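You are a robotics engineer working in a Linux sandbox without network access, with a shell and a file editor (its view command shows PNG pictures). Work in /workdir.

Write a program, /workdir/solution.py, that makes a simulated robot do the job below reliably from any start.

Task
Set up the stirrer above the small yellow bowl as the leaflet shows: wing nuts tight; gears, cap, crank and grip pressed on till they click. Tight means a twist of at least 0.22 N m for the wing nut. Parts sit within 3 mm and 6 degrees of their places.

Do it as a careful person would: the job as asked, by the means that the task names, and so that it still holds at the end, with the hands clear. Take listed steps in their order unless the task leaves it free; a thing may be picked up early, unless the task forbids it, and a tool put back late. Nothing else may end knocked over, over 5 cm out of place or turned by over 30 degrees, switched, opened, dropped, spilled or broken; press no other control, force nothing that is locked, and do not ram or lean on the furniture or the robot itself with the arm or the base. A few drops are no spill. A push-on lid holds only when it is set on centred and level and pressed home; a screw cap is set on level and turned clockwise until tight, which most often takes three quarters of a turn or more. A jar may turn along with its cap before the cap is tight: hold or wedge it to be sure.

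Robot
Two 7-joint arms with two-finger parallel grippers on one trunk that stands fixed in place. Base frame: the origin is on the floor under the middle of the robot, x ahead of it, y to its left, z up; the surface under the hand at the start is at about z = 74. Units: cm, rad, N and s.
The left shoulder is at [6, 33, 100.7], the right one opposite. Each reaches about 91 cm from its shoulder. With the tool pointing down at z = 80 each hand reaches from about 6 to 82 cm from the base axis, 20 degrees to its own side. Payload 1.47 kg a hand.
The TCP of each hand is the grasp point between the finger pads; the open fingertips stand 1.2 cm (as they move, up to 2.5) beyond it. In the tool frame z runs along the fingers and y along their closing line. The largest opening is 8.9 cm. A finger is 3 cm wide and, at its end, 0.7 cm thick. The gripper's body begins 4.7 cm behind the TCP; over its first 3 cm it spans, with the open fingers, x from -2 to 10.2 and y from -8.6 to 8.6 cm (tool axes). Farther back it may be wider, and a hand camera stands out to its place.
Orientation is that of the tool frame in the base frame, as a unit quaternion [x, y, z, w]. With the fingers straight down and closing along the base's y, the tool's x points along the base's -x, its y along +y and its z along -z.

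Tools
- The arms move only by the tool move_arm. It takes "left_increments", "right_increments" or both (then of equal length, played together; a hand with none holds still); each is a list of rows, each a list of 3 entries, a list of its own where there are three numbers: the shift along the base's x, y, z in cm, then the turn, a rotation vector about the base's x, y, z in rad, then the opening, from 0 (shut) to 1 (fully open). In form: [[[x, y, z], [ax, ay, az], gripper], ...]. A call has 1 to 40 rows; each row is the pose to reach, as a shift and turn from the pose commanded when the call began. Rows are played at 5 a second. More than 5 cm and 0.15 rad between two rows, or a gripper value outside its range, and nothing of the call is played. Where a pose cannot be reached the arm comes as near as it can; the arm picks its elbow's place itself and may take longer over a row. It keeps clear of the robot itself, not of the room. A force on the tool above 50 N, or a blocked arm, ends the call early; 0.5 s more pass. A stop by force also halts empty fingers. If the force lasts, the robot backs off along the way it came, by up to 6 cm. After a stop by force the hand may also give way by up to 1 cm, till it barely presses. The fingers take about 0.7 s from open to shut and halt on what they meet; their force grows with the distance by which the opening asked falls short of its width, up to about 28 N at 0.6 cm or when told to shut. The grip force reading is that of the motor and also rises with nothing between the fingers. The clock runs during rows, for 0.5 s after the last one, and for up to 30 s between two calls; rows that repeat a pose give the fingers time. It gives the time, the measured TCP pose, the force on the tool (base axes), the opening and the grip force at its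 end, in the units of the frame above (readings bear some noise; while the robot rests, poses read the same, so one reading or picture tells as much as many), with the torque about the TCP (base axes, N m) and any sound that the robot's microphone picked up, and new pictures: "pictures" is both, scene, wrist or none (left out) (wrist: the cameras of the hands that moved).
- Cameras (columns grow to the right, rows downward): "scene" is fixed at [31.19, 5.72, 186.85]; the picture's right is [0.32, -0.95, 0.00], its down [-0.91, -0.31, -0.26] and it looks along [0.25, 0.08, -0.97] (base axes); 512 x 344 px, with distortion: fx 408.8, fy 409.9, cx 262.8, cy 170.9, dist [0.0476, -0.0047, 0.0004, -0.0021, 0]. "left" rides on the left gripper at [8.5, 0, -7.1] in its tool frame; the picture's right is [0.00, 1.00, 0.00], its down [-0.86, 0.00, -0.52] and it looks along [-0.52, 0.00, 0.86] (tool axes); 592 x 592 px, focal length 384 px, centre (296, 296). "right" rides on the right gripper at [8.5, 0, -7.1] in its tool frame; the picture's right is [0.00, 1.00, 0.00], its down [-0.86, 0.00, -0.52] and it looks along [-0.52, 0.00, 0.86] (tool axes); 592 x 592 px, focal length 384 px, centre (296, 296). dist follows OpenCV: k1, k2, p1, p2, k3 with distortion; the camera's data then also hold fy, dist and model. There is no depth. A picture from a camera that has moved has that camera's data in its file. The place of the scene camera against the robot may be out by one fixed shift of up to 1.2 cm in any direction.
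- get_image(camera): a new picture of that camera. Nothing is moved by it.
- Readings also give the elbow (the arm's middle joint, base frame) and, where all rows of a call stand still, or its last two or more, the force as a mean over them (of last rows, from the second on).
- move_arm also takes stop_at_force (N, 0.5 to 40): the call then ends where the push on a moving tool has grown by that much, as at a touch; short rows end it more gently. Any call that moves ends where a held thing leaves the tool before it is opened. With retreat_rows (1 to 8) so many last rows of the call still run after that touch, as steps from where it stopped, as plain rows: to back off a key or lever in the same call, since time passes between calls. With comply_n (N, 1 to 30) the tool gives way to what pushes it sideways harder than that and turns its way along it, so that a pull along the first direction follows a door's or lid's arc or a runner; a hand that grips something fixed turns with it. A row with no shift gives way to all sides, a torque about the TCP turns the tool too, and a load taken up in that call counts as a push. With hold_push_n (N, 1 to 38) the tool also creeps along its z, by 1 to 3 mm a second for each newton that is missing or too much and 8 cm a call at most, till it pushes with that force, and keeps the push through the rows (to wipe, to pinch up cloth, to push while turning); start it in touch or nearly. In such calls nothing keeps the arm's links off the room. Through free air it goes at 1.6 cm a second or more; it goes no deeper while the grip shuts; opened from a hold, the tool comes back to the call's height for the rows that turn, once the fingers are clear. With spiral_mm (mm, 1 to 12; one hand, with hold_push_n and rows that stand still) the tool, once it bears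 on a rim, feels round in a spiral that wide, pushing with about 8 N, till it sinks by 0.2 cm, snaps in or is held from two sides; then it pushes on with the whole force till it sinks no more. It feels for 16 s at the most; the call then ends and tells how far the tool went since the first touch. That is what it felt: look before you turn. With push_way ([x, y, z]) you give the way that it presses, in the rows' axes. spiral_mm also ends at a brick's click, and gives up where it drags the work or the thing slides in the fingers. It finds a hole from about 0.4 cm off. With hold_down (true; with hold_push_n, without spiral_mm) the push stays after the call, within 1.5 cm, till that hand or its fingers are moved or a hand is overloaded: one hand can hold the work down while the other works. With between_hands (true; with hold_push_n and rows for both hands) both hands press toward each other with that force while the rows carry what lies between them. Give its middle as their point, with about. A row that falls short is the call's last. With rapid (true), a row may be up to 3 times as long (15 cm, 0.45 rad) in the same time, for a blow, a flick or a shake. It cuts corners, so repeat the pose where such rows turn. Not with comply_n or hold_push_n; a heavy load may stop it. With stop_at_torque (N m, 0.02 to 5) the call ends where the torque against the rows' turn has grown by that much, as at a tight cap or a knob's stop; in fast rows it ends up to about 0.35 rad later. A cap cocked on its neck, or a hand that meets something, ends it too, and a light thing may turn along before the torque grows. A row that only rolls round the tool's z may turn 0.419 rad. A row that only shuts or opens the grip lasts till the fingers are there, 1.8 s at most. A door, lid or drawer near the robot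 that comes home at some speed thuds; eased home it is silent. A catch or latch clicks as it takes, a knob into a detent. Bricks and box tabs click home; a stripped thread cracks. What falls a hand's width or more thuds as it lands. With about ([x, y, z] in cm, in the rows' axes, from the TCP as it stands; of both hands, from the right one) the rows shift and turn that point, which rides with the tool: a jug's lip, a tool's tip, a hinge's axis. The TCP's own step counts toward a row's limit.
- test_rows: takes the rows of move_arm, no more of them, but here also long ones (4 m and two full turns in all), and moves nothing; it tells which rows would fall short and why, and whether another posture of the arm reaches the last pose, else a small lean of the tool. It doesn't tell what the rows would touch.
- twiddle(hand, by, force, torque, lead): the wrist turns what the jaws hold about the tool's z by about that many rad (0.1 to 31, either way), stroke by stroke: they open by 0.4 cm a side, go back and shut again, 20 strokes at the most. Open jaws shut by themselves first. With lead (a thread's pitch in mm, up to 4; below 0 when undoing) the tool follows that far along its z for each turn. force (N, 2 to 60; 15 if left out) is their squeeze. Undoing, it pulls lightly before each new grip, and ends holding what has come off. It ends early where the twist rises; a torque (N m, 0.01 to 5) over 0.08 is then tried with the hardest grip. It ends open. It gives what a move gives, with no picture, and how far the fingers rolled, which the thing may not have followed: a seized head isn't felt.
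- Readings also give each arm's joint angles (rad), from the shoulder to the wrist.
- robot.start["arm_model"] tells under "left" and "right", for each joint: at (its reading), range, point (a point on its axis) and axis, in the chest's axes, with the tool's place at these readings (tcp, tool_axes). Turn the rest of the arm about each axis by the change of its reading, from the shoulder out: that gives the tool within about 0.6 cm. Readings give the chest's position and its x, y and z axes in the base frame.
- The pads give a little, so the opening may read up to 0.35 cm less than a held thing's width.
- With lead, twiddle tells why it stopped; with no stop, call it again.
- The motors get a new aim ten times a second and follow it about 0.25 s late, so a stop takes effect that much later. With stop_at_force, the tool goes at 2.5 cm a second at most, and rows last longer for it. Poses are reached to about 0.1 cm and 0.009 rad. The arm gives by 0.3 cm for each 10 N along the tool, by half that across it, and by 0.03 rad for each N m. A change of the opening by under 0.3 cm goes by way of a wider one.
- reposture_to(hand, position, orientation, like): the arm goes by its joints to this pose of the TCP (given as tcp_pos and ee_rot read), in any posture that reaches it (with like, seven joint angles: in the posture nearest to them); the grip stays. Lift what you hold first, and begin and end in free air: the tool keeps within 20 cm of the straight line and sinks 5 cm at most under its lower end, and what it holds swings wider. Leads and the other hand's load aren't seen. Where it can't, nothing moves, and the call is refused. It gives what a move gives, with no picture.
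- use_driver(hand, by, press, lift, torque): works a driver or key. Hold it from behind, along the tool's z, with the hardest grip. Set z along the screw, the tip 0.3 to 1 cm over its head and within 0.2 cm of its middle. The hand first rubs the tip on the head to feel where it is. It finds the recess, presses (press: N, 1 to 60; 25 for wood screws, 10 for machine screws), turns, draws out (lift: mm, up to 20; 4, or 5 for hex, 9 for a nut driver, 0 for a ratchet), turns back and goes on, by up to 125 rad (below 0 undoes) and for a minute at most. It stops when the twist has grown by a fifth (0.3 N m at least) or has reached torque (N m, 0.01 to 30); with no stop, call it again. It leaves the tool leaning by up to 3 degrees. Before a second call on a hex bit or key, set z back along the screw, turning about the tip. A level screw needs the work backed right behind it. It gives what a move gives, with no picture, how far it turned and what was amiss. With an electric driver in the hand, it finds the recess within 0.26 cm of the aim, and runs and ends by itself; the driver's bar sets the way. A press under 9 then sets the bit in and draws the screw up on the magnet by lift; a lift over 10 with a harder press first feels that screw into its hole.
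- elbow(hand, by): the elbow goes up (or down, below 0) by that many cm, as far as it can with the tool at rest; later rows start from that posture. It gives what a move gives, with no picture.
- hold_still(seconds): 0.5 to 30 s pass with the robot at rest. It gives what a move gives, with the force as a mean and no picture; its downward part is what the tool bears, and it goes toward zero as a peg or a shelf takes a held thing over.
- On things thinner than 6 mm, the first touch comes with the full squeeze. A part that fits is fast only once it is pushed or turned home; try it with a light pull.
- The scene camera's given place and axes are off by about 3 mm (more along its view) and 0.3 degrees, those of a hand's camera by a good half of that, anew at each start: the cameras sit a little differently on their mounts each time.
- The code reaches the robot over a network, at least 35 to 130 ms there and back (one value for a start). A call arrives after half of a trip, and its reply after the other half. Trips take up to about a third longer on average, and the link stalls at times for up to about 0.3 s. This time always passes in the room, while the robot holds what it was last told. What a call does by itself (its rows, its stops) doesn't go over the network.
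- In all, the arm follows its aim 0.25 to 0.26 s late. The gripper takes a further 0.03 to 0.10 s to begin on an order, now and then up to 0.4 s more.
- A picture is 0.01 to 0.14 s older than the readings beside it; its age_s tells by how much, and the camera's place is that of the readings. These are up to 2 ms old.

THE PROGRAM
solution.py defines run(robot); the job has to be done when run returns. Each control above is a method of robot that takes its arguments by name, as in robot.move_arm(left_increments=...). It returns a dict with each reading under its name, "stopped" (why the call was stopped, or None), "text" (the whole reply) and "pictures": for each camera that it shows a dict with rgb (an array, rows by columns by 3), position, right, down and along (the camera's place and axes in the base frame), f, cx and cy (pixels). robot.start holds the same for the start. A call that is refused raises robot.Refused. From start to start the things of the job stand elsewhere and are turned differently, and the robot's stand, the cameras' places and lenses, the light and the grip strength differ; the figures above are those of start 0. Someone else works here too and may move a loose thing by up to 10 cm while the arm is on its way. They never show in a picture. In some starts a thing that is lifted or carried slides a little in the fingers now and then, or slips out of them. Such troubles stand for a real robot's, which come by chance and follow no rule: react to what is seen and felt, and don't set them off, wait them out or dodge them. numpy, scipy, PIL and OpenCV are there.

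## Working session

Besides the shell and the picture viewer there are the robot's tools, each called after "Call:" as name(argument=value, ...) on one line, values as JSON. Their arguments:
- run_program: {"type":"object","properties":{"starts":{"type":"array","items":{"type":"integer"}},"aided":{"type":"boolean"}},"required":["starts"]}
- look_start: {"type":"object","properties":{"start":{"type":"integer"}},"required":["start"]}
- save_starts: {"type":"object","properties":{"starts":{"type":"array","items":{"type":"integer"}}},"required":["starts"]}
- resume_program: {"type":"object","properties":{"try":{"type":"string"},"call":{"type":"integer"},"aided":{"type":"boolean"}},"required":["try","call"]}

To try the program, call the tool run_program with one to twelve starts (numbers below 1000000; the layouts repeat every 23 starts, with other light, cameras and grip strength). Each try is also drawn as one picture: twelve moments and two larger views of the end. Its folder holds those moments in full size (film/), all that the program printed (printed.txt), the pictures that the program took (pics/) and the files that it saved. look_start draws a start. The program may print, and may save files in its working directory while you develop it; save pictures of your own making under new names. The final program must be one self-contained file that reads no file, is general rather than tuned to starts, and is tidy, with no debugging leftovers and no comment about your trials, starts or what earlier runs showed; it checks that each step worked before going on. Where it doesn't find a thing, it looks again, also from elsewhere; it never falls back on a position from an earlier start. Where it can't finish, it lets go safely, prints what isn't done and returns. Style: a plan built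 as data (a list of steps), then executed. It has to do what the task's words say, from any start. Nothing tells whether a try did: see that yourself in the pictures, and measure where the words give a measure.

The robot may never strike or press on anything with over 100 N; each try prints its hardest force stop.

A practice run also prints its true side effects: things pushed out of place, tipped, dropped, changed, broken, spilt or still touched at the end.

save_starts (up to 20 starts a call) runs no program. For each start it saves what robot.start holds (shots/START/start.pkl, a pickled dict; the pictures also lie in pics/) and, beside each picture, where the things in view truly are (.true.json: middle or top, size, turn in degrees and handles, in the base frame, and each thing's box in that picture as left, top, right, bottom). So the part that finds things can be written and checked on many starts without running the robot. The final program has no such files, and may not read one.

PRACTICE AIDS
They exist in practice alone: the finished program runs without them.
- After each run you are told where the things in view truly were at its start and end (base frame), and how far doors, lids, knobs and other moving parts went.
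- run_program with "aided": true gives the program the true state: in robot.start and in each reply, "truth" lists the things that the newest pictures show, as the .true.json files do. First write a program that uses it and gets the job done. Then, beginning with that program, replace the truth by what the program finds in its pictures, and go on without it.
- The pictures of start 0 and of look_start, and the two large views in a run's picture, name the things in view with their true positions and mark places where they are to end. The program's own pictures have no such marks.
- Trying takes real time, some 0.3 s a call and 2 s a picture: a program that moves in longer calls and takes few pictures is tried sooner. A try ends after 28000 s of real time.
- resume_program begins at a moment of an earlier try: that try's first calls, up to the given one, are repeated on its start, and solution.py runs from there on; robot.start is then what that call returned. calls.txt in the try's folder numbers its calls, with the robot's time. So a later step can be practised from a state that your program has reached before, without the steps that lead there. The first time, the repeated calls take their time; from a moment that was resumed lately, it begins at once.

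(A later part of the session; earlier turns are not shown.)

```bash
cd /workdir; cat src/30_sight.py
```

```text
# ---------------------------------------------------------------- sight

def edge_field(rgb):
    """The directions of a picture's edges, as vectors at twice their angle; a clear edge has length 1."""
    logs = np.log(rgb + 20)
    gx, gy = (cv2.Sobel(logs, -1, *order) / 8 for order in ((1, 0), (0, 1)))
    tensor = np.dstack([(gx * gx - gy * gy).sum(-1), 2 * (gx * gy).sum(-1)])
    return tensor / (np.linalg.norm(tensor, axis=-1, keepdims=True) + 0.008)


class View:
    """One picture of a hand's camera."""

    def __init__(self, picture, arm):
        self.arm, self.width = arm, round(arm.width, 1)
        self.rgb = np.asarray(picture["rgb"], np.float32)
        self.focal, self.middle = picture["f"], np.array([picture["cx"], picture["cy"]]) - 0.5
        axes = Rotation.from_matrix(np.array([picture[k] for k in ("right", "down", "along")]).T)
        self.given = frame(picture["position"] - arm.camera_offset, axes.as_matrix())
        self.tool = self.given @ inverse(MOUNT)

    @property
    def pose(self):
        return self.given @ self.arm.camera_error

    def project(self, points):
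        local = apply(inverse(self.pose), points)
        return local[..., :2] / np.maximum(local[..., 2:], 0.5) * self.focal + self.middle

    def on_level(self, pixels, height):
        """Where the rays through some pixels meet a level plane."""
        flat = (np.asarray(pixels, float) - self.middle) / self.focal
        rays = np.concatenate([flat, np.ones_like(flat[..., :1])], -1) @ self.pose[:3, :3].T
        return self.pose[:3, 3] + rays * (height - self.pose[2, 3]) / np.minimum(rays[..., 2:], -1e-3)

    def sample(self, image, pixels):
        pixels = np.asarray(pixels, np.float32)
        return cv2.remap(image, pixels[..., 0], pixels[..., 1], cv2.INTER_LINEAR, borderMode=cv2.BORDER_REPLICATE)

    def hulls(self, pose, solids):
        return [cv2.convexHull((16 * self.project(apply(pose, solid.points))).astype(np.int32)) for solid in solids]

    def cover(self, pose, solids, grow=0):
        """The pixels that some solids cover."""
        mask = np.zeros(self.rgb.shape[:2], np.uint8)
        for hull in self.hulls(pose, solids):
            cv2.fillConvexPoly(mask, hull, 1, shift=4)
        return cv2.dilate(mask, np.ones((2 * grow + 1,) * 2, np.uint8))

    def unblocked(self):
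        """The pixels that the hand leaves free."""
        mask = 1 - self.cover(self.tool, finger_solids(self.width), 5)
        mask[-22:] = 0
        return mask

    def colours(self):
        """Masks of the colours, judged against the table's wood."""
        logs = np.log(cv2.GaussianBlur(self.rgb, (0, 0), 0.7) + 4)
        red, blue, light = logs[..., 0] - logs[..., 1], logs[..., 2] - logs[..., 1], logs[..., 1]
        wood = (red > 0.12) & (red < 0.4) & (blue < -0.2) & (blue > -0.55) & (light > 3.8)
        if wood.mean() > 0.15:
            self.arm.tint = np.median(red[wood]), np.median(blue[wood])
        red, blue = red - self.arm.tint[0], blue - self.arm.tint[1]
        light = light - (np.median(light[wood]) if wood.mean() > 0.03 else np.log(self.rgb.mean()))
        masks = {"black": (red < 0.02) & (red > -0.3) & ((light < -0.3) & (blue > 0.15) | (light < -0.75)),
                 "grey": (red < -0.07) & (red > -0.3) & (blue > 0.11) & (light > -0.6),
                 "white": (red < -0.05) & (red > -0.3) & (blue > 0.07) & (light > -0.25),
                 "blue": (red < -0.3) & (blue > 0.45),
                 "orange": (red > 0.2) & (blue < -0.07) & (light > -1.2) & (blue < 0.3 - 0.6 * red),
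                 "red": (red > 0.36) & (blue > -0.15),
                 "wood": (np.abs(red) < 0.1) & (np.abs(blue) < 0.11) & (light > -0.6)}
        return {name: mask.astype(np.uint8) & self.unblocked for name, mask in masks.items()}

    def glitter(self):
        """How strong the fine contrast is, as on thin bright metal, from 0 to 1."""
        light = np.log(self.rgb.mean(-1) + 20)
        detail = np.abs(cv2.GaussianBlur(light, (0, 0), 0.8) - cv2.medianBlur(cv2.medianBlur(light, 5), 5))
        return np.clip(cv2.GaussianBlur(detail, (0, 0), 2) / 0.08, 0, 1) * self.unblocked

    def edges(self):
        return cv2.GaussianBlur(edge_field(self.rgb) * self.unblocked[..., None], (0, 0), 1.5)

    def shows(self, points, others=(), margin=0.12):
        """Which points lie in the picture and behind neither the fingers nor other things."""
        pixels = self.project(points)
        seen = ((pixels > 6) & (pixels < np.array(self.rgb.shape[1::-1]) - 7)).all(-1)
        blockers = [(self.tool, finger_solids(self.width))] + [(t.pose, t.shape.solids + t.shape.wires) for t in others]
        for pose, solids in blockers:
            back = inverse(pose)
            eye, local = apply(back, self.pose[:3, 3]), apply(back, points)
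            for solid in solids:
                seen &= ~solid.hides(eye, local, margin)
        return seen


def outline(thing, view, others=()):
    """Points along the visible edges of a thing, and the outward directions there in the picture."""
    eye = apply(inverse(thing.pose), view.pose[:3, 3])
    loops = [(solid.points, solid) for solid in thing.shape.solids]
    loops += [(rim, None) for rim in thing.shape.rims if eye[2] > rim[0, 2] + 0.25 * np.linalg.norm(eye - rim[0])]
    points, normals = [], []
    for loop, own in loops:
        pixels = view.project(apply(thing.pose, loop))
        order = cv2.convexHull(pixels.astype(np.float32), returnPoints=False).ravel()
        order = np.r_[order, order[0]]
        sides = np.diff(pixels[order], axis=0)
        ends = np.r_[0, np.cumsum(np.linalg.norm(sides, axis=1) + 1e-9)]
        along = np.arange(0.5, ends[-1], max(2.5, ends[-1] / 150))
        side = np.searchsorted(ends, along) - 1
        share = ((along - ends[side]) / np.diff(ends)[side])[:, None]
        local = loop[order[side]] * (1 - share) + loop[order[side + 1]] * share
        free = np.ones(len(local), bool)
        if thing.shape.mouth is not None and not own:
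            radius, _, height = thing.shape.mouth[0]
            crossing = local + (eye - local) * (height - local[:, 2:]) / (eye[2] - local[:, 2:])
            free = np.linalg.norm(crossing[:, :2], axis=1) < radius
        else:
            for solid in thing.shape.solids + thing.shape.wires:
                if solid is not own:
                    free &= ~solid.hides(eye, local, 0.02 if own else -0.03)
        points.append(local[free])
        normals.append((sides[side, ::-1] * (1, -1) / np.diff(ends)[side, None])[free])
    points, normals = apply(thing.pose, np.vstack(points)), np.vstack(normals)
    seen = view.shows(points, [other for other in others if other is not thing])
    return points[seen], normals[seen]


def edge_offsets(view, pixels, normals, reach):
    """How far along each normal the clearest edge lies, and how clear it is (0 to 1)."""
    steps = np.arange(-reach - 1, reach + 1.01, 0.5)
    line = pixels[:, None] + normals[:, None] * steps[:, None]
    across = normals[:, None, ::-1] * (0.8, -0.8)
    profile = sum(view.sample(view.rgb, line + k * across) for k in (-1, 0, 1)) / 3
    level = (profile[:, 2:] + profile[:, :-2]).mean(-1) / 2
    strength = np.linalg.norm(profile[:, 2:] - profile[:, :-2], axis=-1) / np.sqrt(level.mean(1, keepdims=True) + 20)
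    peaks = (strength[:, 1:-1] >= strength[:, 2:]) & (strength[:, 1:-1] >= strength[:, :-2])
    liking = peaks * strength[:, 1:-1] / (1 + (steps[2:-2] / reach) ** 2)
    rows, best = np.arange(len(pixels)), liking.argmax(1) + 1
    low, top, high = (strength[rows, best + k] for k in (-1, 0, 1))
    offsets = steps[best + 1] + 0.25 * np.clip((high - low) / (2 * top - low - high + 1e-6), -1, 1)
    return offsets, np.clip(top - 0.4, 0, 1.5) / 1.5 * peaks[rows, best - 1]


def finger_outline(view):
    """Points along the straight edges of the wide open fingers, and their normals in the picture."""
    points, normals = [], []
    for edge, side in itertools.product(FINGER_EDGES, (1, -1)):
        ends = apply(view.tool, edge * (1, side, 1))
        line = np.linspace(*ends, 3 + int(2 * np.linalg.norm(edge[1] - edge[0])))
        points.append(line)
        normals += [unit(np.diff(view.project(ends), axis=0)[0])[::-1] * (1, -1)] * len(line)
    return np.vstack(points), np.array(normals)


def edge_equations(points, normals, view, reach):
    """How far edges are missed, the weights of that, and its slopes by a point's place and the camera's pose."""
    if len(points) < 6:
        return np.zeros(0), np.zeros(0), np.zeros((0, 3)), np.zeros((0, 6))
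    offsets, clarity = edge_offsets(view, view.project(points), normals, reach)
    local = apply(inverse(view.pose), points)
    slope = np.c_[normals, -(normals * local[:, :2]).sum(1) / local[:, 2]] * view.focal / local[:, 2:]
    weights = clarity / (1 + (offsets / (0.4 * reach)) ** 2) ** 2
    return offsets, weights, slope @ view.pose[:3, :3].T, -np.c_[slope, np.cross(local, slope)]


def stiffness(spreads, axes=np.eye(3), lever=np.zeros(3)):
    """The weight of a prior on a pose, from its spreads (cm and rad) along and about axes through a point."""
    local = np.kron(np.eye(2), axes.T) @ np.block([[np.eye(3), np.cross(lever, np.eye(3))], [np.zeros((3, 3)), np.eye(3)]])
    return local.T @ np.diag(1 / np.square(spreads)) @ local


FLAT = stiffness((3, 3, 0.01, 0.002, 0.002, 0.5))
PROPPED = stiffness((3, 3, 0.5, 0.15, 0.15, 0.5))
CAMERA = stiffness((0.15, 0.15, 0.15, 0.003, 0.003, 0.003))


def lying_prior(thing):
    return PROPPED if thing.shape in (RED, WHITE, CRANK) else FLAT


def fit(things, views, others=(), reaches=(5, 4, 3, 2, 2), priors=None, arms=()):
    """Moves things, and the cameras of the given arms on their mounts, till the edges in the views agree."""
    priors = [lying_prior(thing) for thing in things] if priors is None else priors
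    origins = [thing.pose for thing in things]
    size = 6 * (len(things) + len(arms))
    for reach in reaches:
        matrix, vector = np.zeros((size, size)), np.zeros(size)
        drifts = [difference(thing.pose, origin) for thing, origin in zip(things, origins)]
        drifts += [difference(arm.camera_error, np.eye(4)) for arm in arms]
        for k, (prior, drift) in enumerate(zip(priors + [CAMERA] * len(arms), drifts)):
            matrix[6 * k:6 * k + 6, 6 * k:6 * k + 6], vector[6 * k:6 * k + 6] = prior, -prior @ drift
        for view in views:
            mount = 6 * (len(things) + arms.index(view.arm)) + np.arange(6) if view.arm in arms else None
            terms = []
            for k, thing in enumerate(things):
                points, normals = outline(thing, view, others)
                offsets, weights, by_place, by_camera = edge_equations(points, normals, view, reach)
                slopes = np.c_[by_place, np.cross(points[:len(offsets)] - thing.pose[:3, 3], by_place)]
                terms.append((6 * k + np.arange(6), slopes, offsets, weights) if mount is None else
                             (np.r_[6 * k + np.arange(6), mount], np.c_[slopes, by_camera], offsets, weights))
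            if mount is not None and view.width > FULL_WIDTH - 0.1:
                offsets, weights, _, by_camera = edge_equations(*finger_outline(view), view, reach)
                terms.append((mount, by_camera, offsets, 0.5 * weights))
            for columns, slopes, offsets, weights in terms:
                matrix[np.ix_(columns, columns)] += slopes.T @ (slopes * weights[:, None])
                vector[columns] += slopes.T @ (weights * offsets)
        steps = np.linalg.solve(matrix, vector).reshape(-1, 6)
        for thing, step in zip(things, steps):
            thing.pose = moved(thing.pose, step)
        for arm, step in zip(arms, steps[len(things):]):
            arm.camera_error = moved(arm.camera_error, step)


def edge_match(things, views, others=()):
    """The share of the outlines of some things that the views bear out."""
    weights = np.concatenate([[]] + [edge_equations(*outline(thing, view, others), view, 3)[1]
                                     for thing in things for view in views])
    return weights.sum() / (len(weights) + 10)


def silhouette(thing, view):
    """A window of the picture round a thing's coloured pieces, and the pixels in it that they cover."""
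    hulls = view.hulls(thing.pose, thing.shape.solids[:thing.shape.painted])
    pixels, size = np.vstack(hulls)[:, 0] // 16, np.array(view.unblocked.shape[::-1])
    low = np.clip(pixels.min(0) - 8, 0, size - 1)
    high = np.clip(pixels.max(0) + 9, low + 1, size)
    window = np.s_[low[1]:high[1], low[0]:high[0]]
    inside = np.zeros((high - low)[::-1], np.uint8)
    for hull in hulls:
        cv2.fillConvexPoly(inside, (hull - 16 * low).astype(np.int32), 1, shift=4)
    return window, inside & view.unblocked[window]


def colour_match(thing, view):
    """How well a thing's silhouette and its colour's patch cover each other."""
    window, inside = silhouette(thing, view)
    patch = view.colours[thing.shape.colour][window] & cv2.dilate(inside, np.ones((11, 11), np.uint8))
    return np.count_nonzero(inside & patch) / (np.count_nonzero(inside | patch) + 5)


def likeness(thing, view):
    """A coarse match: the colour, and for a beater the glitter of its wires."""
    merit = colour_match(thing, view)
    if thing.shape.colour and thing.shape.wires:
        line = np.outer(np.r_[-10.5:-2:0.4, 2:4.5:0.4], Z)
        merit *= 0.5 + 0.6 * view.sample(view.glitter, view.project(apply(thing.pose, line))[None]).mean()
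    return merit


def settle(thing, views):
    """Shifts and tips a thing that may lie propped up for as long as its coarse match grows."""
    best = sum(likeness(thing, view) for view in views)
    across = np.cross(Z, thing.pose[:3, 2] + 0.1 * thing.pose[:3, 0])
    ways = np.vstack([np.eye(6)[:3], np.r_[0, 0, 0, 0.15 * Z], np.r_[0, 0, 0, 0.15 * unit(across)]])
    for size in (0.6, 0.6, 0.3, 0.3, 0.15):
        for way, sign in itertools.product(ways if len(views) > 1 else ways[[0, 1, 3]], (1, -1)):
            trial = Thing(thing.shape, moved(thing.pose, sign * size * way))
            merit = sum(likeness(trial, view) for view in views)
            if merit > best + 0.002 and apply(trial.pose, thing.shape.points)[:, 2].min() > TABLE - 0.3:
                best, thing.pose = merit, trial.pose


def showing(thing, views, others=()):
    """The views in which the middle of a thing is not hidden."""
    others = [other for other in others if other is not thing]
    return [view for view in views if view.shows(thing.heart[None], others)[0]]


def match(thing, views, others=()):
    """How sure it is that a thing is where it is thought to be, from 0 to 1."""
    edges = edge_match([thing], views, others)
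    if not thing.shape.colour:
        return edges
    patches = sorted(colour_match(thing, view) for view in views)
    return math.sqrt(edges * np.mean(patches[len(patches) // 3:])) if patches else 0.0


def resting(shape, rest, yaw, xy=(0, 0), level=TABLE):
    """The pose of a thing that lies in one of its ways, with its middle over a point."""
    pose = turn(Z * yaw) @ turn(Y * rest[0]) @ turn(X * rest[1])
    pose[:2, 3] = xy - apply(pose, shape.heart)[:2]
    pose[2, 3] = level - apply(pose, shape.points)[:, 2].min()
    return pose


def find_large(shape, views, middle, span, others=(), yaws=None):
    """Finds a large thing within a span about a point by the level edges on its first solid."""
    scale, top = 3, shape.solids[0].points[:, 2].max()
    half = int(np.abs(shape.solids[0].points[:, :2]).max() * 1.45 * scale)
    xs, ys = (c + np.arange(-s * scale - half, s * scale + half + 1) / scale for c, s in zip(middle, span))
    grid = np.stack([*np.meshgrid(xs, ys), np.full((len(ys), len(xs)), TABLE + top)], -1)
    edges, count = 0, 0.5
    for view in views:
        pixels = view.project(grid)
        free = np.pad(view.unblocked[2:-2, 2:-2], 2)
        for other in others:
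            free &= 1 - view.cover(other.pose, other.shape.solids + other.shape.wires, 3)
        seen = view.sample(free, pixels)[..., None]
        edges = edges + seen * edge_field(view.sample(cv2.GaussianBlur(view.rgb, (0, 0), 1), pixels))
        count = count + seen
    edges = cv2.GaussianBlur((edges / count).astype(np.float32), (0, 0), 0.8)
    points, normals = [], []
    for loop in [shape.solids[0].points] + [rim for rim in shape.rims if abs(rim[0, 2] - top) < 0.6]:
        loop = cv2.convexHull(loop[:, :2].astype(np.float32))[:, 0]
        for a, b in zip(loop, np.roll(loop, -1, 0)):
            line = np.linspace(a, b, int(np.linalg.norm(b - a) * scale) + 1, endpoint=False)
            points += list(line)
            normals += [math.atan2(*(b - a)[::-1]) + QUARTER] * len(line)
    found = []
    for yaw in np.arange(0, shape.period + 0.01, 0.04) if yaws is None else yaws:
        column, row = (np.array(points) @ turn(Z * yaw)[:2, :2].T * scale + half).round().astype(int).T
        template = np.zeros((2 * half + 1, 2 * half + 1, 2), np.float32)
        template[row, column] = np.c_[np.cos(2 * (np.array(normals) + yaw)), np.sin(2 * (np.array(normals) + yaw))]
        _, best, _, (column, row) = cv2.minMaxLoc(cv2.matchTemplate(edges, template, cv2.TM_CCORR))
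        found.append((best, xs[column + half], ys[row + half], yaw))
    _, x, y, yaw = max(found)
    thing = Thing(shape, shift(x, y, TABLE) @ turn(Z * yaw))
    fit([thing], views, others, (8, 6, 4, 3, 2))
    return thing


def guesses(shapes, view, others, allowed):
    """Things that would explain the patches of their colour in a view, each with its merit."""
    mask = view.colours[shapes[0].colour].copy()
    if shapes[0].colour in ("grey", "white"):
        for other in others:
            if other.shape in (BASE, BRIDGE, LEAFLET):
                mask &= 1 - view.cover(other.pose, other.shape.solids, 2)
    mask = cv2.morphologyEx(mask, cv2.MORPH_CLOSE, np.ones((3, 3), np.uint8))
    if shapes[0] is not NUT:
        mask = cv2.morphologyEx(mask, cv2.MORPH_OPEN, np.ones((5, 5), np.uint8))
    _, _, stats, centres = cv2.connectedComponentsWithStats(mask)
    for area, centre in zip(stats[1:, cv2.CC_STAT_AREA], centres[1:]):
        spot = view.on_level(centre, TABLE + 1)
        size = area * (np.linalg.norm(spot - view.pose[:3, 3]) / view.focal) ** 2
        if not 0.6 < size < 45 or not allowed(spot):
            continue
        for shape in shapes:
            for rest in shape.rests:
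                period = shape.period if rest == (0, 0) else 2 * np.pi
                yaws = np.arange(0, period + 0.01, 0.09 if shape.wires else 0.26)
                things = [centred(Thing(shape, resting(shape, rest, yaw)), view, centre) for yaw in yaws]
                merits = [likeness(thing, view) for thing in things]
                yield max(merits), things[int(np.argmax(merits))]


def centred(thing, view, pixel):
    """Shifts a thing on its level till the middle of its silhouette falls on a pixel."""
    height = thing.heart[2]
    spot = view.on_level(pixel, height)
    thing.pose = frame(spot - thing.heart) @ thing.pose
    (rows, columns), inside = silhouette(thing, view)
    if inside.any():
        middle = np.mean(np.nonzero(inside), axis=1)[::-1] + (columns.start, rows.start)
        thing.pose = frame(spot - view.on_level(middle, height)) @ thing.pose
    return thing


def reversed_thing(thing):
    """The thing turned end for end about its middle."""
    return Thing(thing.shape, frame(thing.heart) @ turn(Z * np.pi) @ frame(-thing.heart) @ thing.pose)


def find_small(wanted, views, others, allowed):
    """Finds as many things of each shape as the wanted list names, as far as the views show them."""
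    candidates = []
    for colour in {shape.colour for shape in wanted}:
        shapes = [shape for shape in LOOSE if shape.colour == colour]
        tried = []
        for merit, thing in sorted((guess for view in views for guess in guesses(shapes, view, others, allowed)),
                                   key=lambda guess: -guess[0]):
            start, axis = thing.heart, thing.pose[:3, 2]
            if merit < (0.2 if thing.shape is NUT else 0.4) or sum(
                    shape is thing.shape and np.linalg.norm(start - heart) < 0.8 and axis @ was > 0.95
                    for shape, heart, was in tried) >= 2:
                continue
            tried.append((thing.shape, start, axis))
            seen = showing(thing, views, others)
            if lying_prior(thing) is PROPPED:
                settle(thing, seen)
            two_ended = thing.shape is CLAMP or axis[2] < 0.5 and thing.shape in (CAP, GRIP)
            for variant in [thing, reversed_thing(thing)] if two_ended else [thing]:
                fit([variant], seen, others, (7, 5, 3, 2))
                candidates.append((match(variant, seen, others) * len(seen) / (len(seen) + 0.2), variant))
    found, taken, missing = [], [t for t in others if t.shape in LOOSE], list(wanted)
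    for merit, thing in sorted(candidates, key=lambda candidate: -candidate[0]):
        if merit > 0.3 and not any(overlap(thing, other) for other in taken):
            taken.append(thing)
            if thing.shape in missing:
                missing.remove(thing.shape)
                found.append(thing)
    return found


def overlap(one, other):
    """Whether the middle of either thing lies within the other."""
    return any(solid.distance(apply(inverse(a.pose), b.heart)) < 0.4
               for a, b in ((one, other), (other, one)) for solid in a.shape.solids + a.shape.wires)
```

```bash
cd /workdir; cat src/40_arm.py src/50_room.py
```

```text
# ---------------------------------------------------------------- the arms

DOWN = frame(rotation=np.diag([-1.0, 1.0, -1.0]))


def pointing(yaw, pitch=0.0):
    """The tool down, pitched away from its camera, and turned; at yaw 0 the camera is on the -x side."""
    return turn(Z * yaw) @ turn(-Y * pitch) @ DOWN


class Trouble(Exception):
    """A step did not go as planned; it may be tried again."""


class Chain:
    """An arm's kinematics, for many postures at once."""

    def __init__(self, start, name):
        model = start["arm_model"][name]
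        axes, origin = np.array(start["chest axes"]).T, np.array(start["chest position"])
        self.zero, self.limits = np.array(model["at"]), np.array(model["range"])
        self.points = np.array(model["point"]) @ axes.T + origin
        self.axes = np.array([unit(axes @ axis) for axis in model["axis"]])
        self.tool = frame(axes @ model["tcp"] + origin, axes @ np.array(model["tool_axes"]).T)
        self.roll_sense = np.sign(self.axes[6] @ self.tool[:3, 2])
        self.cross = [np.cross(np.eye(3), axis) for axis in self.axes]

    def forward(self, joints):
        """Tool poses, and the place and axis of each joint."""
        rotation, offset = np.tile(np.eye(3), (len(joints), 1, 1)), np.zeros((len(joints), 3))
        points, axes = [], []
        for point, axis, cross, angle in zip(self.points, self.axes, self.cross, (joints - self.zero).T):
            points.append(rotation @ point + offset)
            axes.append(rotation @ axis)
            angle = angle[:, None, None]
            rotation = rotation @ (np.eye(3) + np.sin(angle) * cross + (1 - np.cos(angle)) * (cross @ cross))
            offset = points[-1] - rotation @ point
        poses = np.tile(np.eye(4), (len(joints), 1, 1))
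        poses[:, :3, :3], poses[:, :3, 3] = rotation, offset
        return poses @ self.tool, np.stack(points, 1), np.stack(axes, 1)

    def solve(self, poses, near=None):
        """Joint angles for tool poses (elbow up, or near given angles), and which poses are in reach."""
        poses = np.reshape(poses, (-1, 4, 4))
        rest = np.tile([0, 0.1, 0, 1.9, 0, 1.3, 0], (len(poses), 1))
        wrist = poses[:, :3, 3] - 24.7 * poses[:, :3, 2] - self.points[0]
        rest[:, 0] = np.arctan2(wrist[:, 1], wrist[:, 0]) * self.axes[0, 2]
        if near is None:
            joints = rest.copy()
            left = np.swapaxes(self.forward(joints)[0][:, :3, :3], 1, 2) @ poses[:, :3, :3]
            joints[:, 6] = self.roll_sense * np.arctan2(left[:, 1, 0] - left[:, 0, 1], left[:, 0, 0] + left[:, 1, 1])
        else:
            joints = np.array(np.broadcast_to(near, rest.shape))
        for count in range(32 if near is None else 16):
            now, points, axes = self.forward(joints)
            spin = Rotation.from_matrix(poses[:, :3, :3] @ np.swapaxes(now[:, :3, :3], 1, 2)).as_rotvec()
            miss = np.c_[(poses - now)[:, :3, 3] / 30, spin]
            columns = np.concatenate([np.cross(axes, now[:, None, :3, 3] - points) / 30, axes], 2)
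            jacobian = np.swapaxes(columns, 1, 2)
            step = (rest - joints) * (0.1, 0, 0.4, 0, 0.15, 0, 0) * (near is None and count < 22)
            wanted = miss[..., None] - jacobian @ step[..., None]
            step += (columns @ np.linalg.solve(jacobian @ columns + 1e-3 * np.eye(6), wanted))[..., 0]
            joints += step / np.maximum(1, np.abs(step).max(1, keepdims=True) / 0.35)
            joints[:, :6] = np.clip(joints[:, :6], self.limits[:6, 0] + 0.1, self.limits[:6, 1] - 0.1)
            joints[:, [3, 5]] = np.maximum(joints[:, [3, 5]], (0.6, 0.25))
        if near is None:
            joints[:, 6] = wrap(joints[:, 6])
        return joints, (np.linalg.norm(miss, axis=1) < 2e-3) & (np.abs(joints[:, 6]) < self.limits[6, 1] - 0.12)


class Arm:
    """One arm with its hand and camera: its readings and its plain moves."""

    def __init__(self, robot, name):
        self.robot, self.name = robot, name
        self.chain = Chain(robot.start, name)
        self.camera_error, self.camera_offset, self.tint = np.eye(4), np.zeros(3), (0.2, -0.33)
        self.held, self.grasp = None, None
        self.shunned = []
        self.note(robot.start)
        self.opening = self.width
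        self.camera_offset = View(robot.start["pictures"][name], self).tool[:3, 3] - self.pose[:3, 3]

    def note(self, reply):
        reading = {key[len(self.name) + 1:]: value for key, value in reply.items() if key.startswith(self.name)}
        self.pose = frame(reading["tcp_pos"], Rotation.from_quat(reading["ee_rot"]).as_matrix())
        self.joints, self.width = np.array(reading["joint angles"]), reading["gripper_width"]
        self.force = np.array(reading.get("mean force", reading["ft_force"]))
        self.torque = np.array(reading["wrist_torque"])
        self.stopped, self.clicked = reply["stopped"], "click" in reply["text"].partition("heard:")[2]
        if self.held:
            self.held.pose = self.pose @ inverse(self.grasp)

    def play(self, steps, opening=None, **options):
        """Plays rows, each a shift and a turn from the present pose, with one opening in cm or one for each."""
        openings = np.broadcast_to(self.opening if opening is None else opening, len(steps))
        self.opening = openings[-1]
        rows = [[step[:3].tolist(), step[3:].tolist(), float(min(width / FULL_WIDTH, 1))]
                for step, width in zip(steps, openings)]
        self.note(self.robot.move_arm(**{self.name + "_increments": rows}, **options))

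    def follow(self, poses, opening=None, **options):
        self.play([difference(pose, self.pose) for pose in poses], opening, **options)

    def glide(self, goal, pace=3.0, opening=None, rest=1, **options):
        """Goes straight to a pose, by at most pace cm a row, easing in and out."""
        step = difference(goal, self.pose)
        count = int(min(36, max(np.linalg.norm(step[:3]) / pace, np.linalg.norm(step[3:]) / 0.1))) + 1
        shares = np.arange(1, count + 1) / count
        shares -= 0.4 * np.sin(2 * np.pi * shares) / (2 * np.pi)
        self.play(np.outer(np.r_[shares, np.ones(rest)], step), opening, **options)

    def aim(self, goal, **options):
        """Goes to a pose and takes up what is left of the way."""
        self.glide(goal, **options)
        if not self.stopped and np.linalg.norm(difference(goal, self.pose) * (1, 1, 0.5, 6, 6, 6)) > 0.07:
            self.glide(goal)

    def set_width(self, width):
        self.follow([self.pose], width)

    def sweep(self, postures):
        """Takes the tool, at an even and moderate speed, along the path that it has in some postures."""
        poses = self.chain.forward(postures)[0]
        steps = np.array([difference(new, old) for old, new in zip(poses, poses[1:])]).reshape(-1, 2, 3)
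        ends = np.r_[0, np.cumsum((np.linalg.norm(steps, axis=2) / (4.2, 0.125)).max(1) + 1e-6)]
        calls = int(ends[-1] / 36) + 1
        rows = np.arange(int(ends[-1] / calls) + 3)
        shares = np.cumsum(np.minimum(np.minimum(rows + 1, len(rows) - rows), 3))
        for call in range(calls):
            along = (call + shares / shares[-1]) * ends[-1] / calls
            poses = self.chain.forward(np.array([np.interp(along, ends, angles) for angles in postures.T]).T)[0]
            self.follow(poses)
            self.check_way()
            if not self.is_at(poses[-1]):
                return

    def swing(self, goal, joints):
        """Goes to a pose by the joints, or else along the tool's path on that way."""
        orientation = Rotation.from_matrix(goal[:3, :3]).as_quat()
        try:
            self.note(self.robot.reposture_to(hand=self.name, position=goal[:3, 3].tolist(),
                                              orientation=orientation.tolist(), like=joints.tolist()))
        except self.robot.Refused:
            self.sweep(np.linspace(self.joints, joints, 30))
        self.check_way()

    def is_at(self, goal):
        return np.linalg.norm(difference(goal, self.pose) * (1, 1, 1, 12, 12, 12)) < 1.2

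    @property
    def slipped(self):
        return bool(self.held) and (self.width < 0.25 or "left the tool" in (self.stopped or ""))

    def check_way(self):
        """Raises Trouble if the last move was stopped or the load is gone."""
        if self.slipped:
            raise Trouble(f"the {self.held.shape.name} slipped out")
        if self.stopped:
            raise Trouble(f"the {self.name} arm was stopped: {self.stopped}")

    def picture(self):
        return View(self.robot.get_image(camera=self.name)["pictures"][self.name], self)


# ---------------------------------------------------------------- the room

def hand_solids(width):
    return finger_solids(round(width, 1)) + HAND_BODY


class Obstacles:
    """The table and the surfaces of some things."""

    def __init__(self, things):
        self.cloud = np.vstack([np.zeros((0, 3))] + [thing.cloud for thing in things])

    def gap(self, pose, solids, limit=3.0):
        """How far some solids at a pose stay off, up to a limit."""
        points = np.vstack([solid.points for solid in solids])
        local = apply(inverse(pose), self.cloud)
        local = local[((local > points.min(0) - limit) & (local < points.max(0) + limit)).all(1)]
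        least = min(limit, apply(pose, points)[:, 2].min() - TABLE)
        for solid in solids:
            near = local[((local - solid.centre) ** 2).sum(1) < (solid.radius + least) ** 2]
            least = solid.distance(near).min(initial=least)
        return least

    def link_gap(self, joint_points):
        """How far the forearm and the wrist stay off."""
        least = joint_points[3:, 2].min() - TABLE
        for a, b in ((joint_points[3], joint_points[4]), (joint_points[4], joint_points[6])):
            near = self.cloud[self.cloud[:, 2] > min(a[2], b[2]) - 12] - a
            along = np.clip(near @ (b - a) / ((b - a) @ (b - a)), 0, 1)
            least = np.linalg.norm(near - np.outer(along, b - a), axis=1).min(initial=least)
        return least - 6.5


TABLE_GRID = np.stack([*np.meshgrid(np.arange(14, 116), np.arange(-90, 120)), np.full((210, 102), TABLE)], -1)


def raised(pose, height):
    return shift(z=height) @ pose


class Room:
    """The two arms, what is known of the things on the table, and the ways between them."""

    def __init__(self, robot):
        self.robot = robot
        self.left, self.right = self.arms = [Arm(robot, name) for name in ("left", "right")]
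        self.things, self.base, self.leaflet = [], None, None
        self.wood_votes, self.table_edges = np.zeros(TABLE_GRID.shape[:2]), None
        self.feet = [Thing(POST, shift(*arm.chain.points[0][:2], TABLE)) for arm in self.arms]
        self.active = None

    def obstacles(self, *without):
        held = [arm.held for arm in self.arms]
        return Obstacles(thing for thing in self.things + self.feet if thing not in without and thing not in held)

    def gaps(self, arm, postures, obstacles):
        """How far the arm, its hand and its load stay off in each posture."""
        poses, points, _ = arm.chain.forward(postures)
        for pose, joint_points in zip(poses, points):
            gap = min(obstacles.gap(pose, hand_solids(arm.width)), obstacles.link_gap(joint_points))
            if arm.held:
                shape = arm.held.shape
                gap = min(gap, obstacles.gap(pose @ inverse(arm.grasp), shape.solids + shape.wires))
            yield gap

    def overhead(self, arm, pose, joints, level):
        """A pose at a level above another, drawn toward the shoulder if need be, with its joints."""
        height = max(level - pose[2, 3], 0)
        if height < 1:
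            return pose, joints
        inward = unit((arm.chain.points[0] - pose[:3, 3]) * (1, 1, 0))
        poses = [frame(height * (Z + share * inward)) @ pose for share in (0, 0.4, 0.8, 1.2)]
        postures, within = arm.chain.solve(poses, near=joints)
        return (poses[within.argmax()], postures[within.argmax()]) if within.any() else (pose, joints)

    def travel(self, arm, goal, joints):
        """Takes the hand to a pose, over whatever stands in the way."""
        self.use(arm)
        obstacles = self.obstacles()
        wanted, ways = min(2.5, *self.gaps(arm, np.array([arm.joints, joints]), obstacles)), []
        for level in min(arm.pose[2, 3], goal[2, 3]) + np.arange(0, 40, 4):
            start, first = self.overhead(arm, arm.pose, arm.joints, level)
            end, last = self.overhead(arm, goal, joints, level)
            count = int(np.abs(last - first)[:6].sum() * 20 + abs(last - first)[6] * 4) + 2
            legs = np.linspace(arm.joints, first, 6), np.linspace(first, last, count), np.linspace(last, joints, 6)
            up, across, down = (min(self.gaps(arm, leg, obstacles)) for leg in legs)
            ways.append((min(min(up, down) - wanted + 0.5, across - 2.8), start, end, legs))
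            if ways[-1][0] >= 0:
                break
        spare, start, end, legs = max(ways, key=lambda way: way[0])
        if spare < -2:
            raise Trouble("there is no clear way")
        if arm.held:
            arm.sweep(np.vstack(legs))
            if not arm.is_at(goal):
                arm.swing(goal, joints)
        else:
            if start is not arm.pose:
                arm.glide(start, rest=0)
                arm.check_way()
            arm.swing(end, legs[1][-1])
            if end is not goal:
                arm.glide(goal)
                arm.check_way()
        if not arm.is_at(goal):
            raise Trouble(f"the {arm.name} arm falls short")

    def use(self, arm):
        """Makes room for an arm by parking the other."""
        previous, self.active = self.active, arm
        if previous not in (None, arm):
            self.active = previous
            self.park(previous)
            self.active = arm

    def park(self, arm):
        side = 1 if arm is self.left else -1
        pose = frame((30, 60 * side, TABLE + 34)) @ pointing(np.pi + side * 0.8)
        self.travel(arm, pose, arm.chain.solve(pose)[0][0])

    def look(self, arm, target, distance, yaw=None, pitch=-0.4, floor=TABLE):
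        """A picture of a point from about that far, if the arm can take one."""
        options = list(itertools.product(np.arange(12) * np.pi / 6, (-0.5, -0.3, -0.1, 0.1), (0, 4, 8)))
        poses = [frame(target) @ pointing(y, p) @ frame(-MOUNT[:3, 3] - MOUNT[:3, 2] * (distance + more))
                 for y, p, more in options]
        postures, within = arm.chain.solve(poses)
        costs = [(0.3 * abs(joints[6] - arm.joints[6]) if yaw is None else abs(wrap(y - yaw)))
                 + 3 * abs(p - pitch) + 0.05 * more for (y, p, more), joints in zip(options, postures)]
        obstacles = self.obstacles()
        for k in np.argsort(costs):
            if within[k] and poses[k][2, 3] >= floor and min(self.gaps(arm, postures[[k]], obstacles)) > 2.9:
                self.travel(arm, poses[k], postures[k])
                return arm.picture()
        return None

    def nearest_arm(self, point):
        return min(self.arms, key=lambda arm: np.linalg.norm(arm.chain.points[0] - point))

    def chart_table(self, views):
        """Adds what some views show of the table's wood, and outlines the table anew."""
        for view in views:
            votes = np.pad((2.0 * view.colours["wood"] - view.unblocked)[2:-2, 2:-2], 2)
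            self.wood_votes += view.sample(votes, view.project(TABLE_GRID))
        wood = cv2.morphologyEx((self.wood_votes > 0).astype(np.uint8), cv2.MORPH_OPEN, np.ones((3, 3), np.uint8))
        _, labels = cv2.connectedComponents(wood, connectivity=4)
        near = np.bincount(labels[np.linalg.norm(TABLE_GRID - self.base.pose[:3, 3], axis=-1) < 28])
        table = np.isin(labels, np.flatnonzero(near > 0.2 * near[1:].max())) & (labels > 0)
        self.table_edges = ConvexHull(TABLE_GRID[table][:, :2]).equations

    def on_table(self, points):
        """How far within the table's edge some points all are."""
        return -(np.atleast_2d(points)[:, :2] @ self.table_edges[:, :2].T + self.table_edges[:, 2]).max()

    def allowed(self, point):
        """Whether a loose part may lie at a point: on the table, and not behind the leaflet's face."""
        ahead, aside, _ = apply(inverse(self.leaflet.pose), point)
        return self.on_table(point) > 0.3 and not (ahead > 0 and abs(aside) < 21)

    def survey(self):
        """Looks over the table, and finds the things on it and the cameras' errors."""
        for arm in self.arms:
            arm.glide(raised(arm.pose, TABLE + 36 - arm.pose[2, 3]), rest=0)
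        self.active = self.right
        high = TABLE + 30
        views = [self.look(self.left, (55, 20, TABLE), 48, 0.5, -0.3, high)]
        self.base = find_large(BASE, views, (55, 20), (25, 25))
        self.things = [self.base]
        middle = self.base.pose[:3, 3]
        for x, y, yaw, pitch in SURVEY:
            arm = self.left if y > 0 else self.right
            views.append(self.look(arm, middle + (x, y, 0), 40, yaw, pitch, high))
        views = [view for view in views if view]
        fit([], views, (), (16, 12, 8, 5, 3, 2), arms=self.arms)
        fit([self.base], views, (), (8, 5, 4, 3, 2, 2))
        if self.base.pose[1, 0] < 0:
            self.base.pose = self.base.pose @ turn(Z * np.pi)
        for shape, offset, span, yaws in LARGE:
            self.things.append(find_large(shape, views, middle[:2] + offset, span, self.things, yaws))
        self.leaflet = self.things[1]
        self.chart_table(views)
        wanted = [shape for shape in LOOSE for _ in range(shape.count)]
        self.things += find_small(wanted, views, self.things, self.allowed)
        fit(self.things, views, self.things, (4, 3, 2, 2), arms=self.arms)
        self.trace("survey", views)

    def two_looks(self, spot):
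        """Pictures of a spot from two sides."""
        for arm in self.active, self.nearest_arm(spot):
            first = np.linalg.norm(arm.chain.points[0] - spot) < 80 and self.look(arm, spot, 32, floor=TABLE + 20)
            if first:
                second = self.look(arm, spot, 32, yaw_of(arm.pose @ DOWN) + 1.6, floor=TABLE + 20)
                return [first, second] if second else [first]
        return []

    def find_near(self, shape, spot):
        """Looks for a thing round a spot; returns it, or None."""
        views = self.two_looks(np.r_[spot[:2], TABLE])
        self.trace("search", views)
        if not views:
            return None
        self.chart_table(views)
        if shape.colour:
            return next(iter(find_small([shape], views, self.things, self.allowed)), None)
        thing = find_large(shape, views, spot[:2], (16, 16), self.things)
        return thing if edge_match([thing], views, self.things) > 0.3 else None

    def search(self, shape, spots):
        """Looks for a missing thing round one spot after another."""
        for spot in spots:
            thing = self.find_near(shape, spot)
            if thing:
                self.things.append(thing)
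                return thing
        return None

    def search_table(self, shape):
        side = -1 if shape in (BOWL, WHITE, RED) else 1
        self.search(shape, [self.base.pose[:3, 3] + (x, side * y, 0) for x, y in SEARCH])


SEARCH = ((-10, -25), (15, -25), (15, -50), (-10, -50), (-16, 0), (14, 4), (15, 30), (-10, 30), (5, 52))
SURVEY = ((-12, 2, QUARTER, -0.3), (12, 10, np.pi, -0.5), (14, 38, np.pi, -0.5), (-10, 36, -QUARTER, -0.3),
          (-14, -44, -QUARTER, -0.3), (12, -44, np.pi, -0.5), (12, -18, np.pi, -0.5), (-14, -18, QUARTER, -0.3))
LARGE = ((LEAFLET, (18, 0), (14, 14), np.arange(-0.2, 0.21, 0.02)), (BOWL, (-8, 30), (25, 30), None),
         (BRIDGE, (0, 0), (35, 25), None), (RACK, (5, 30), (16, 16), None), (STRIP, (0, -32), (16, 16), None))
```

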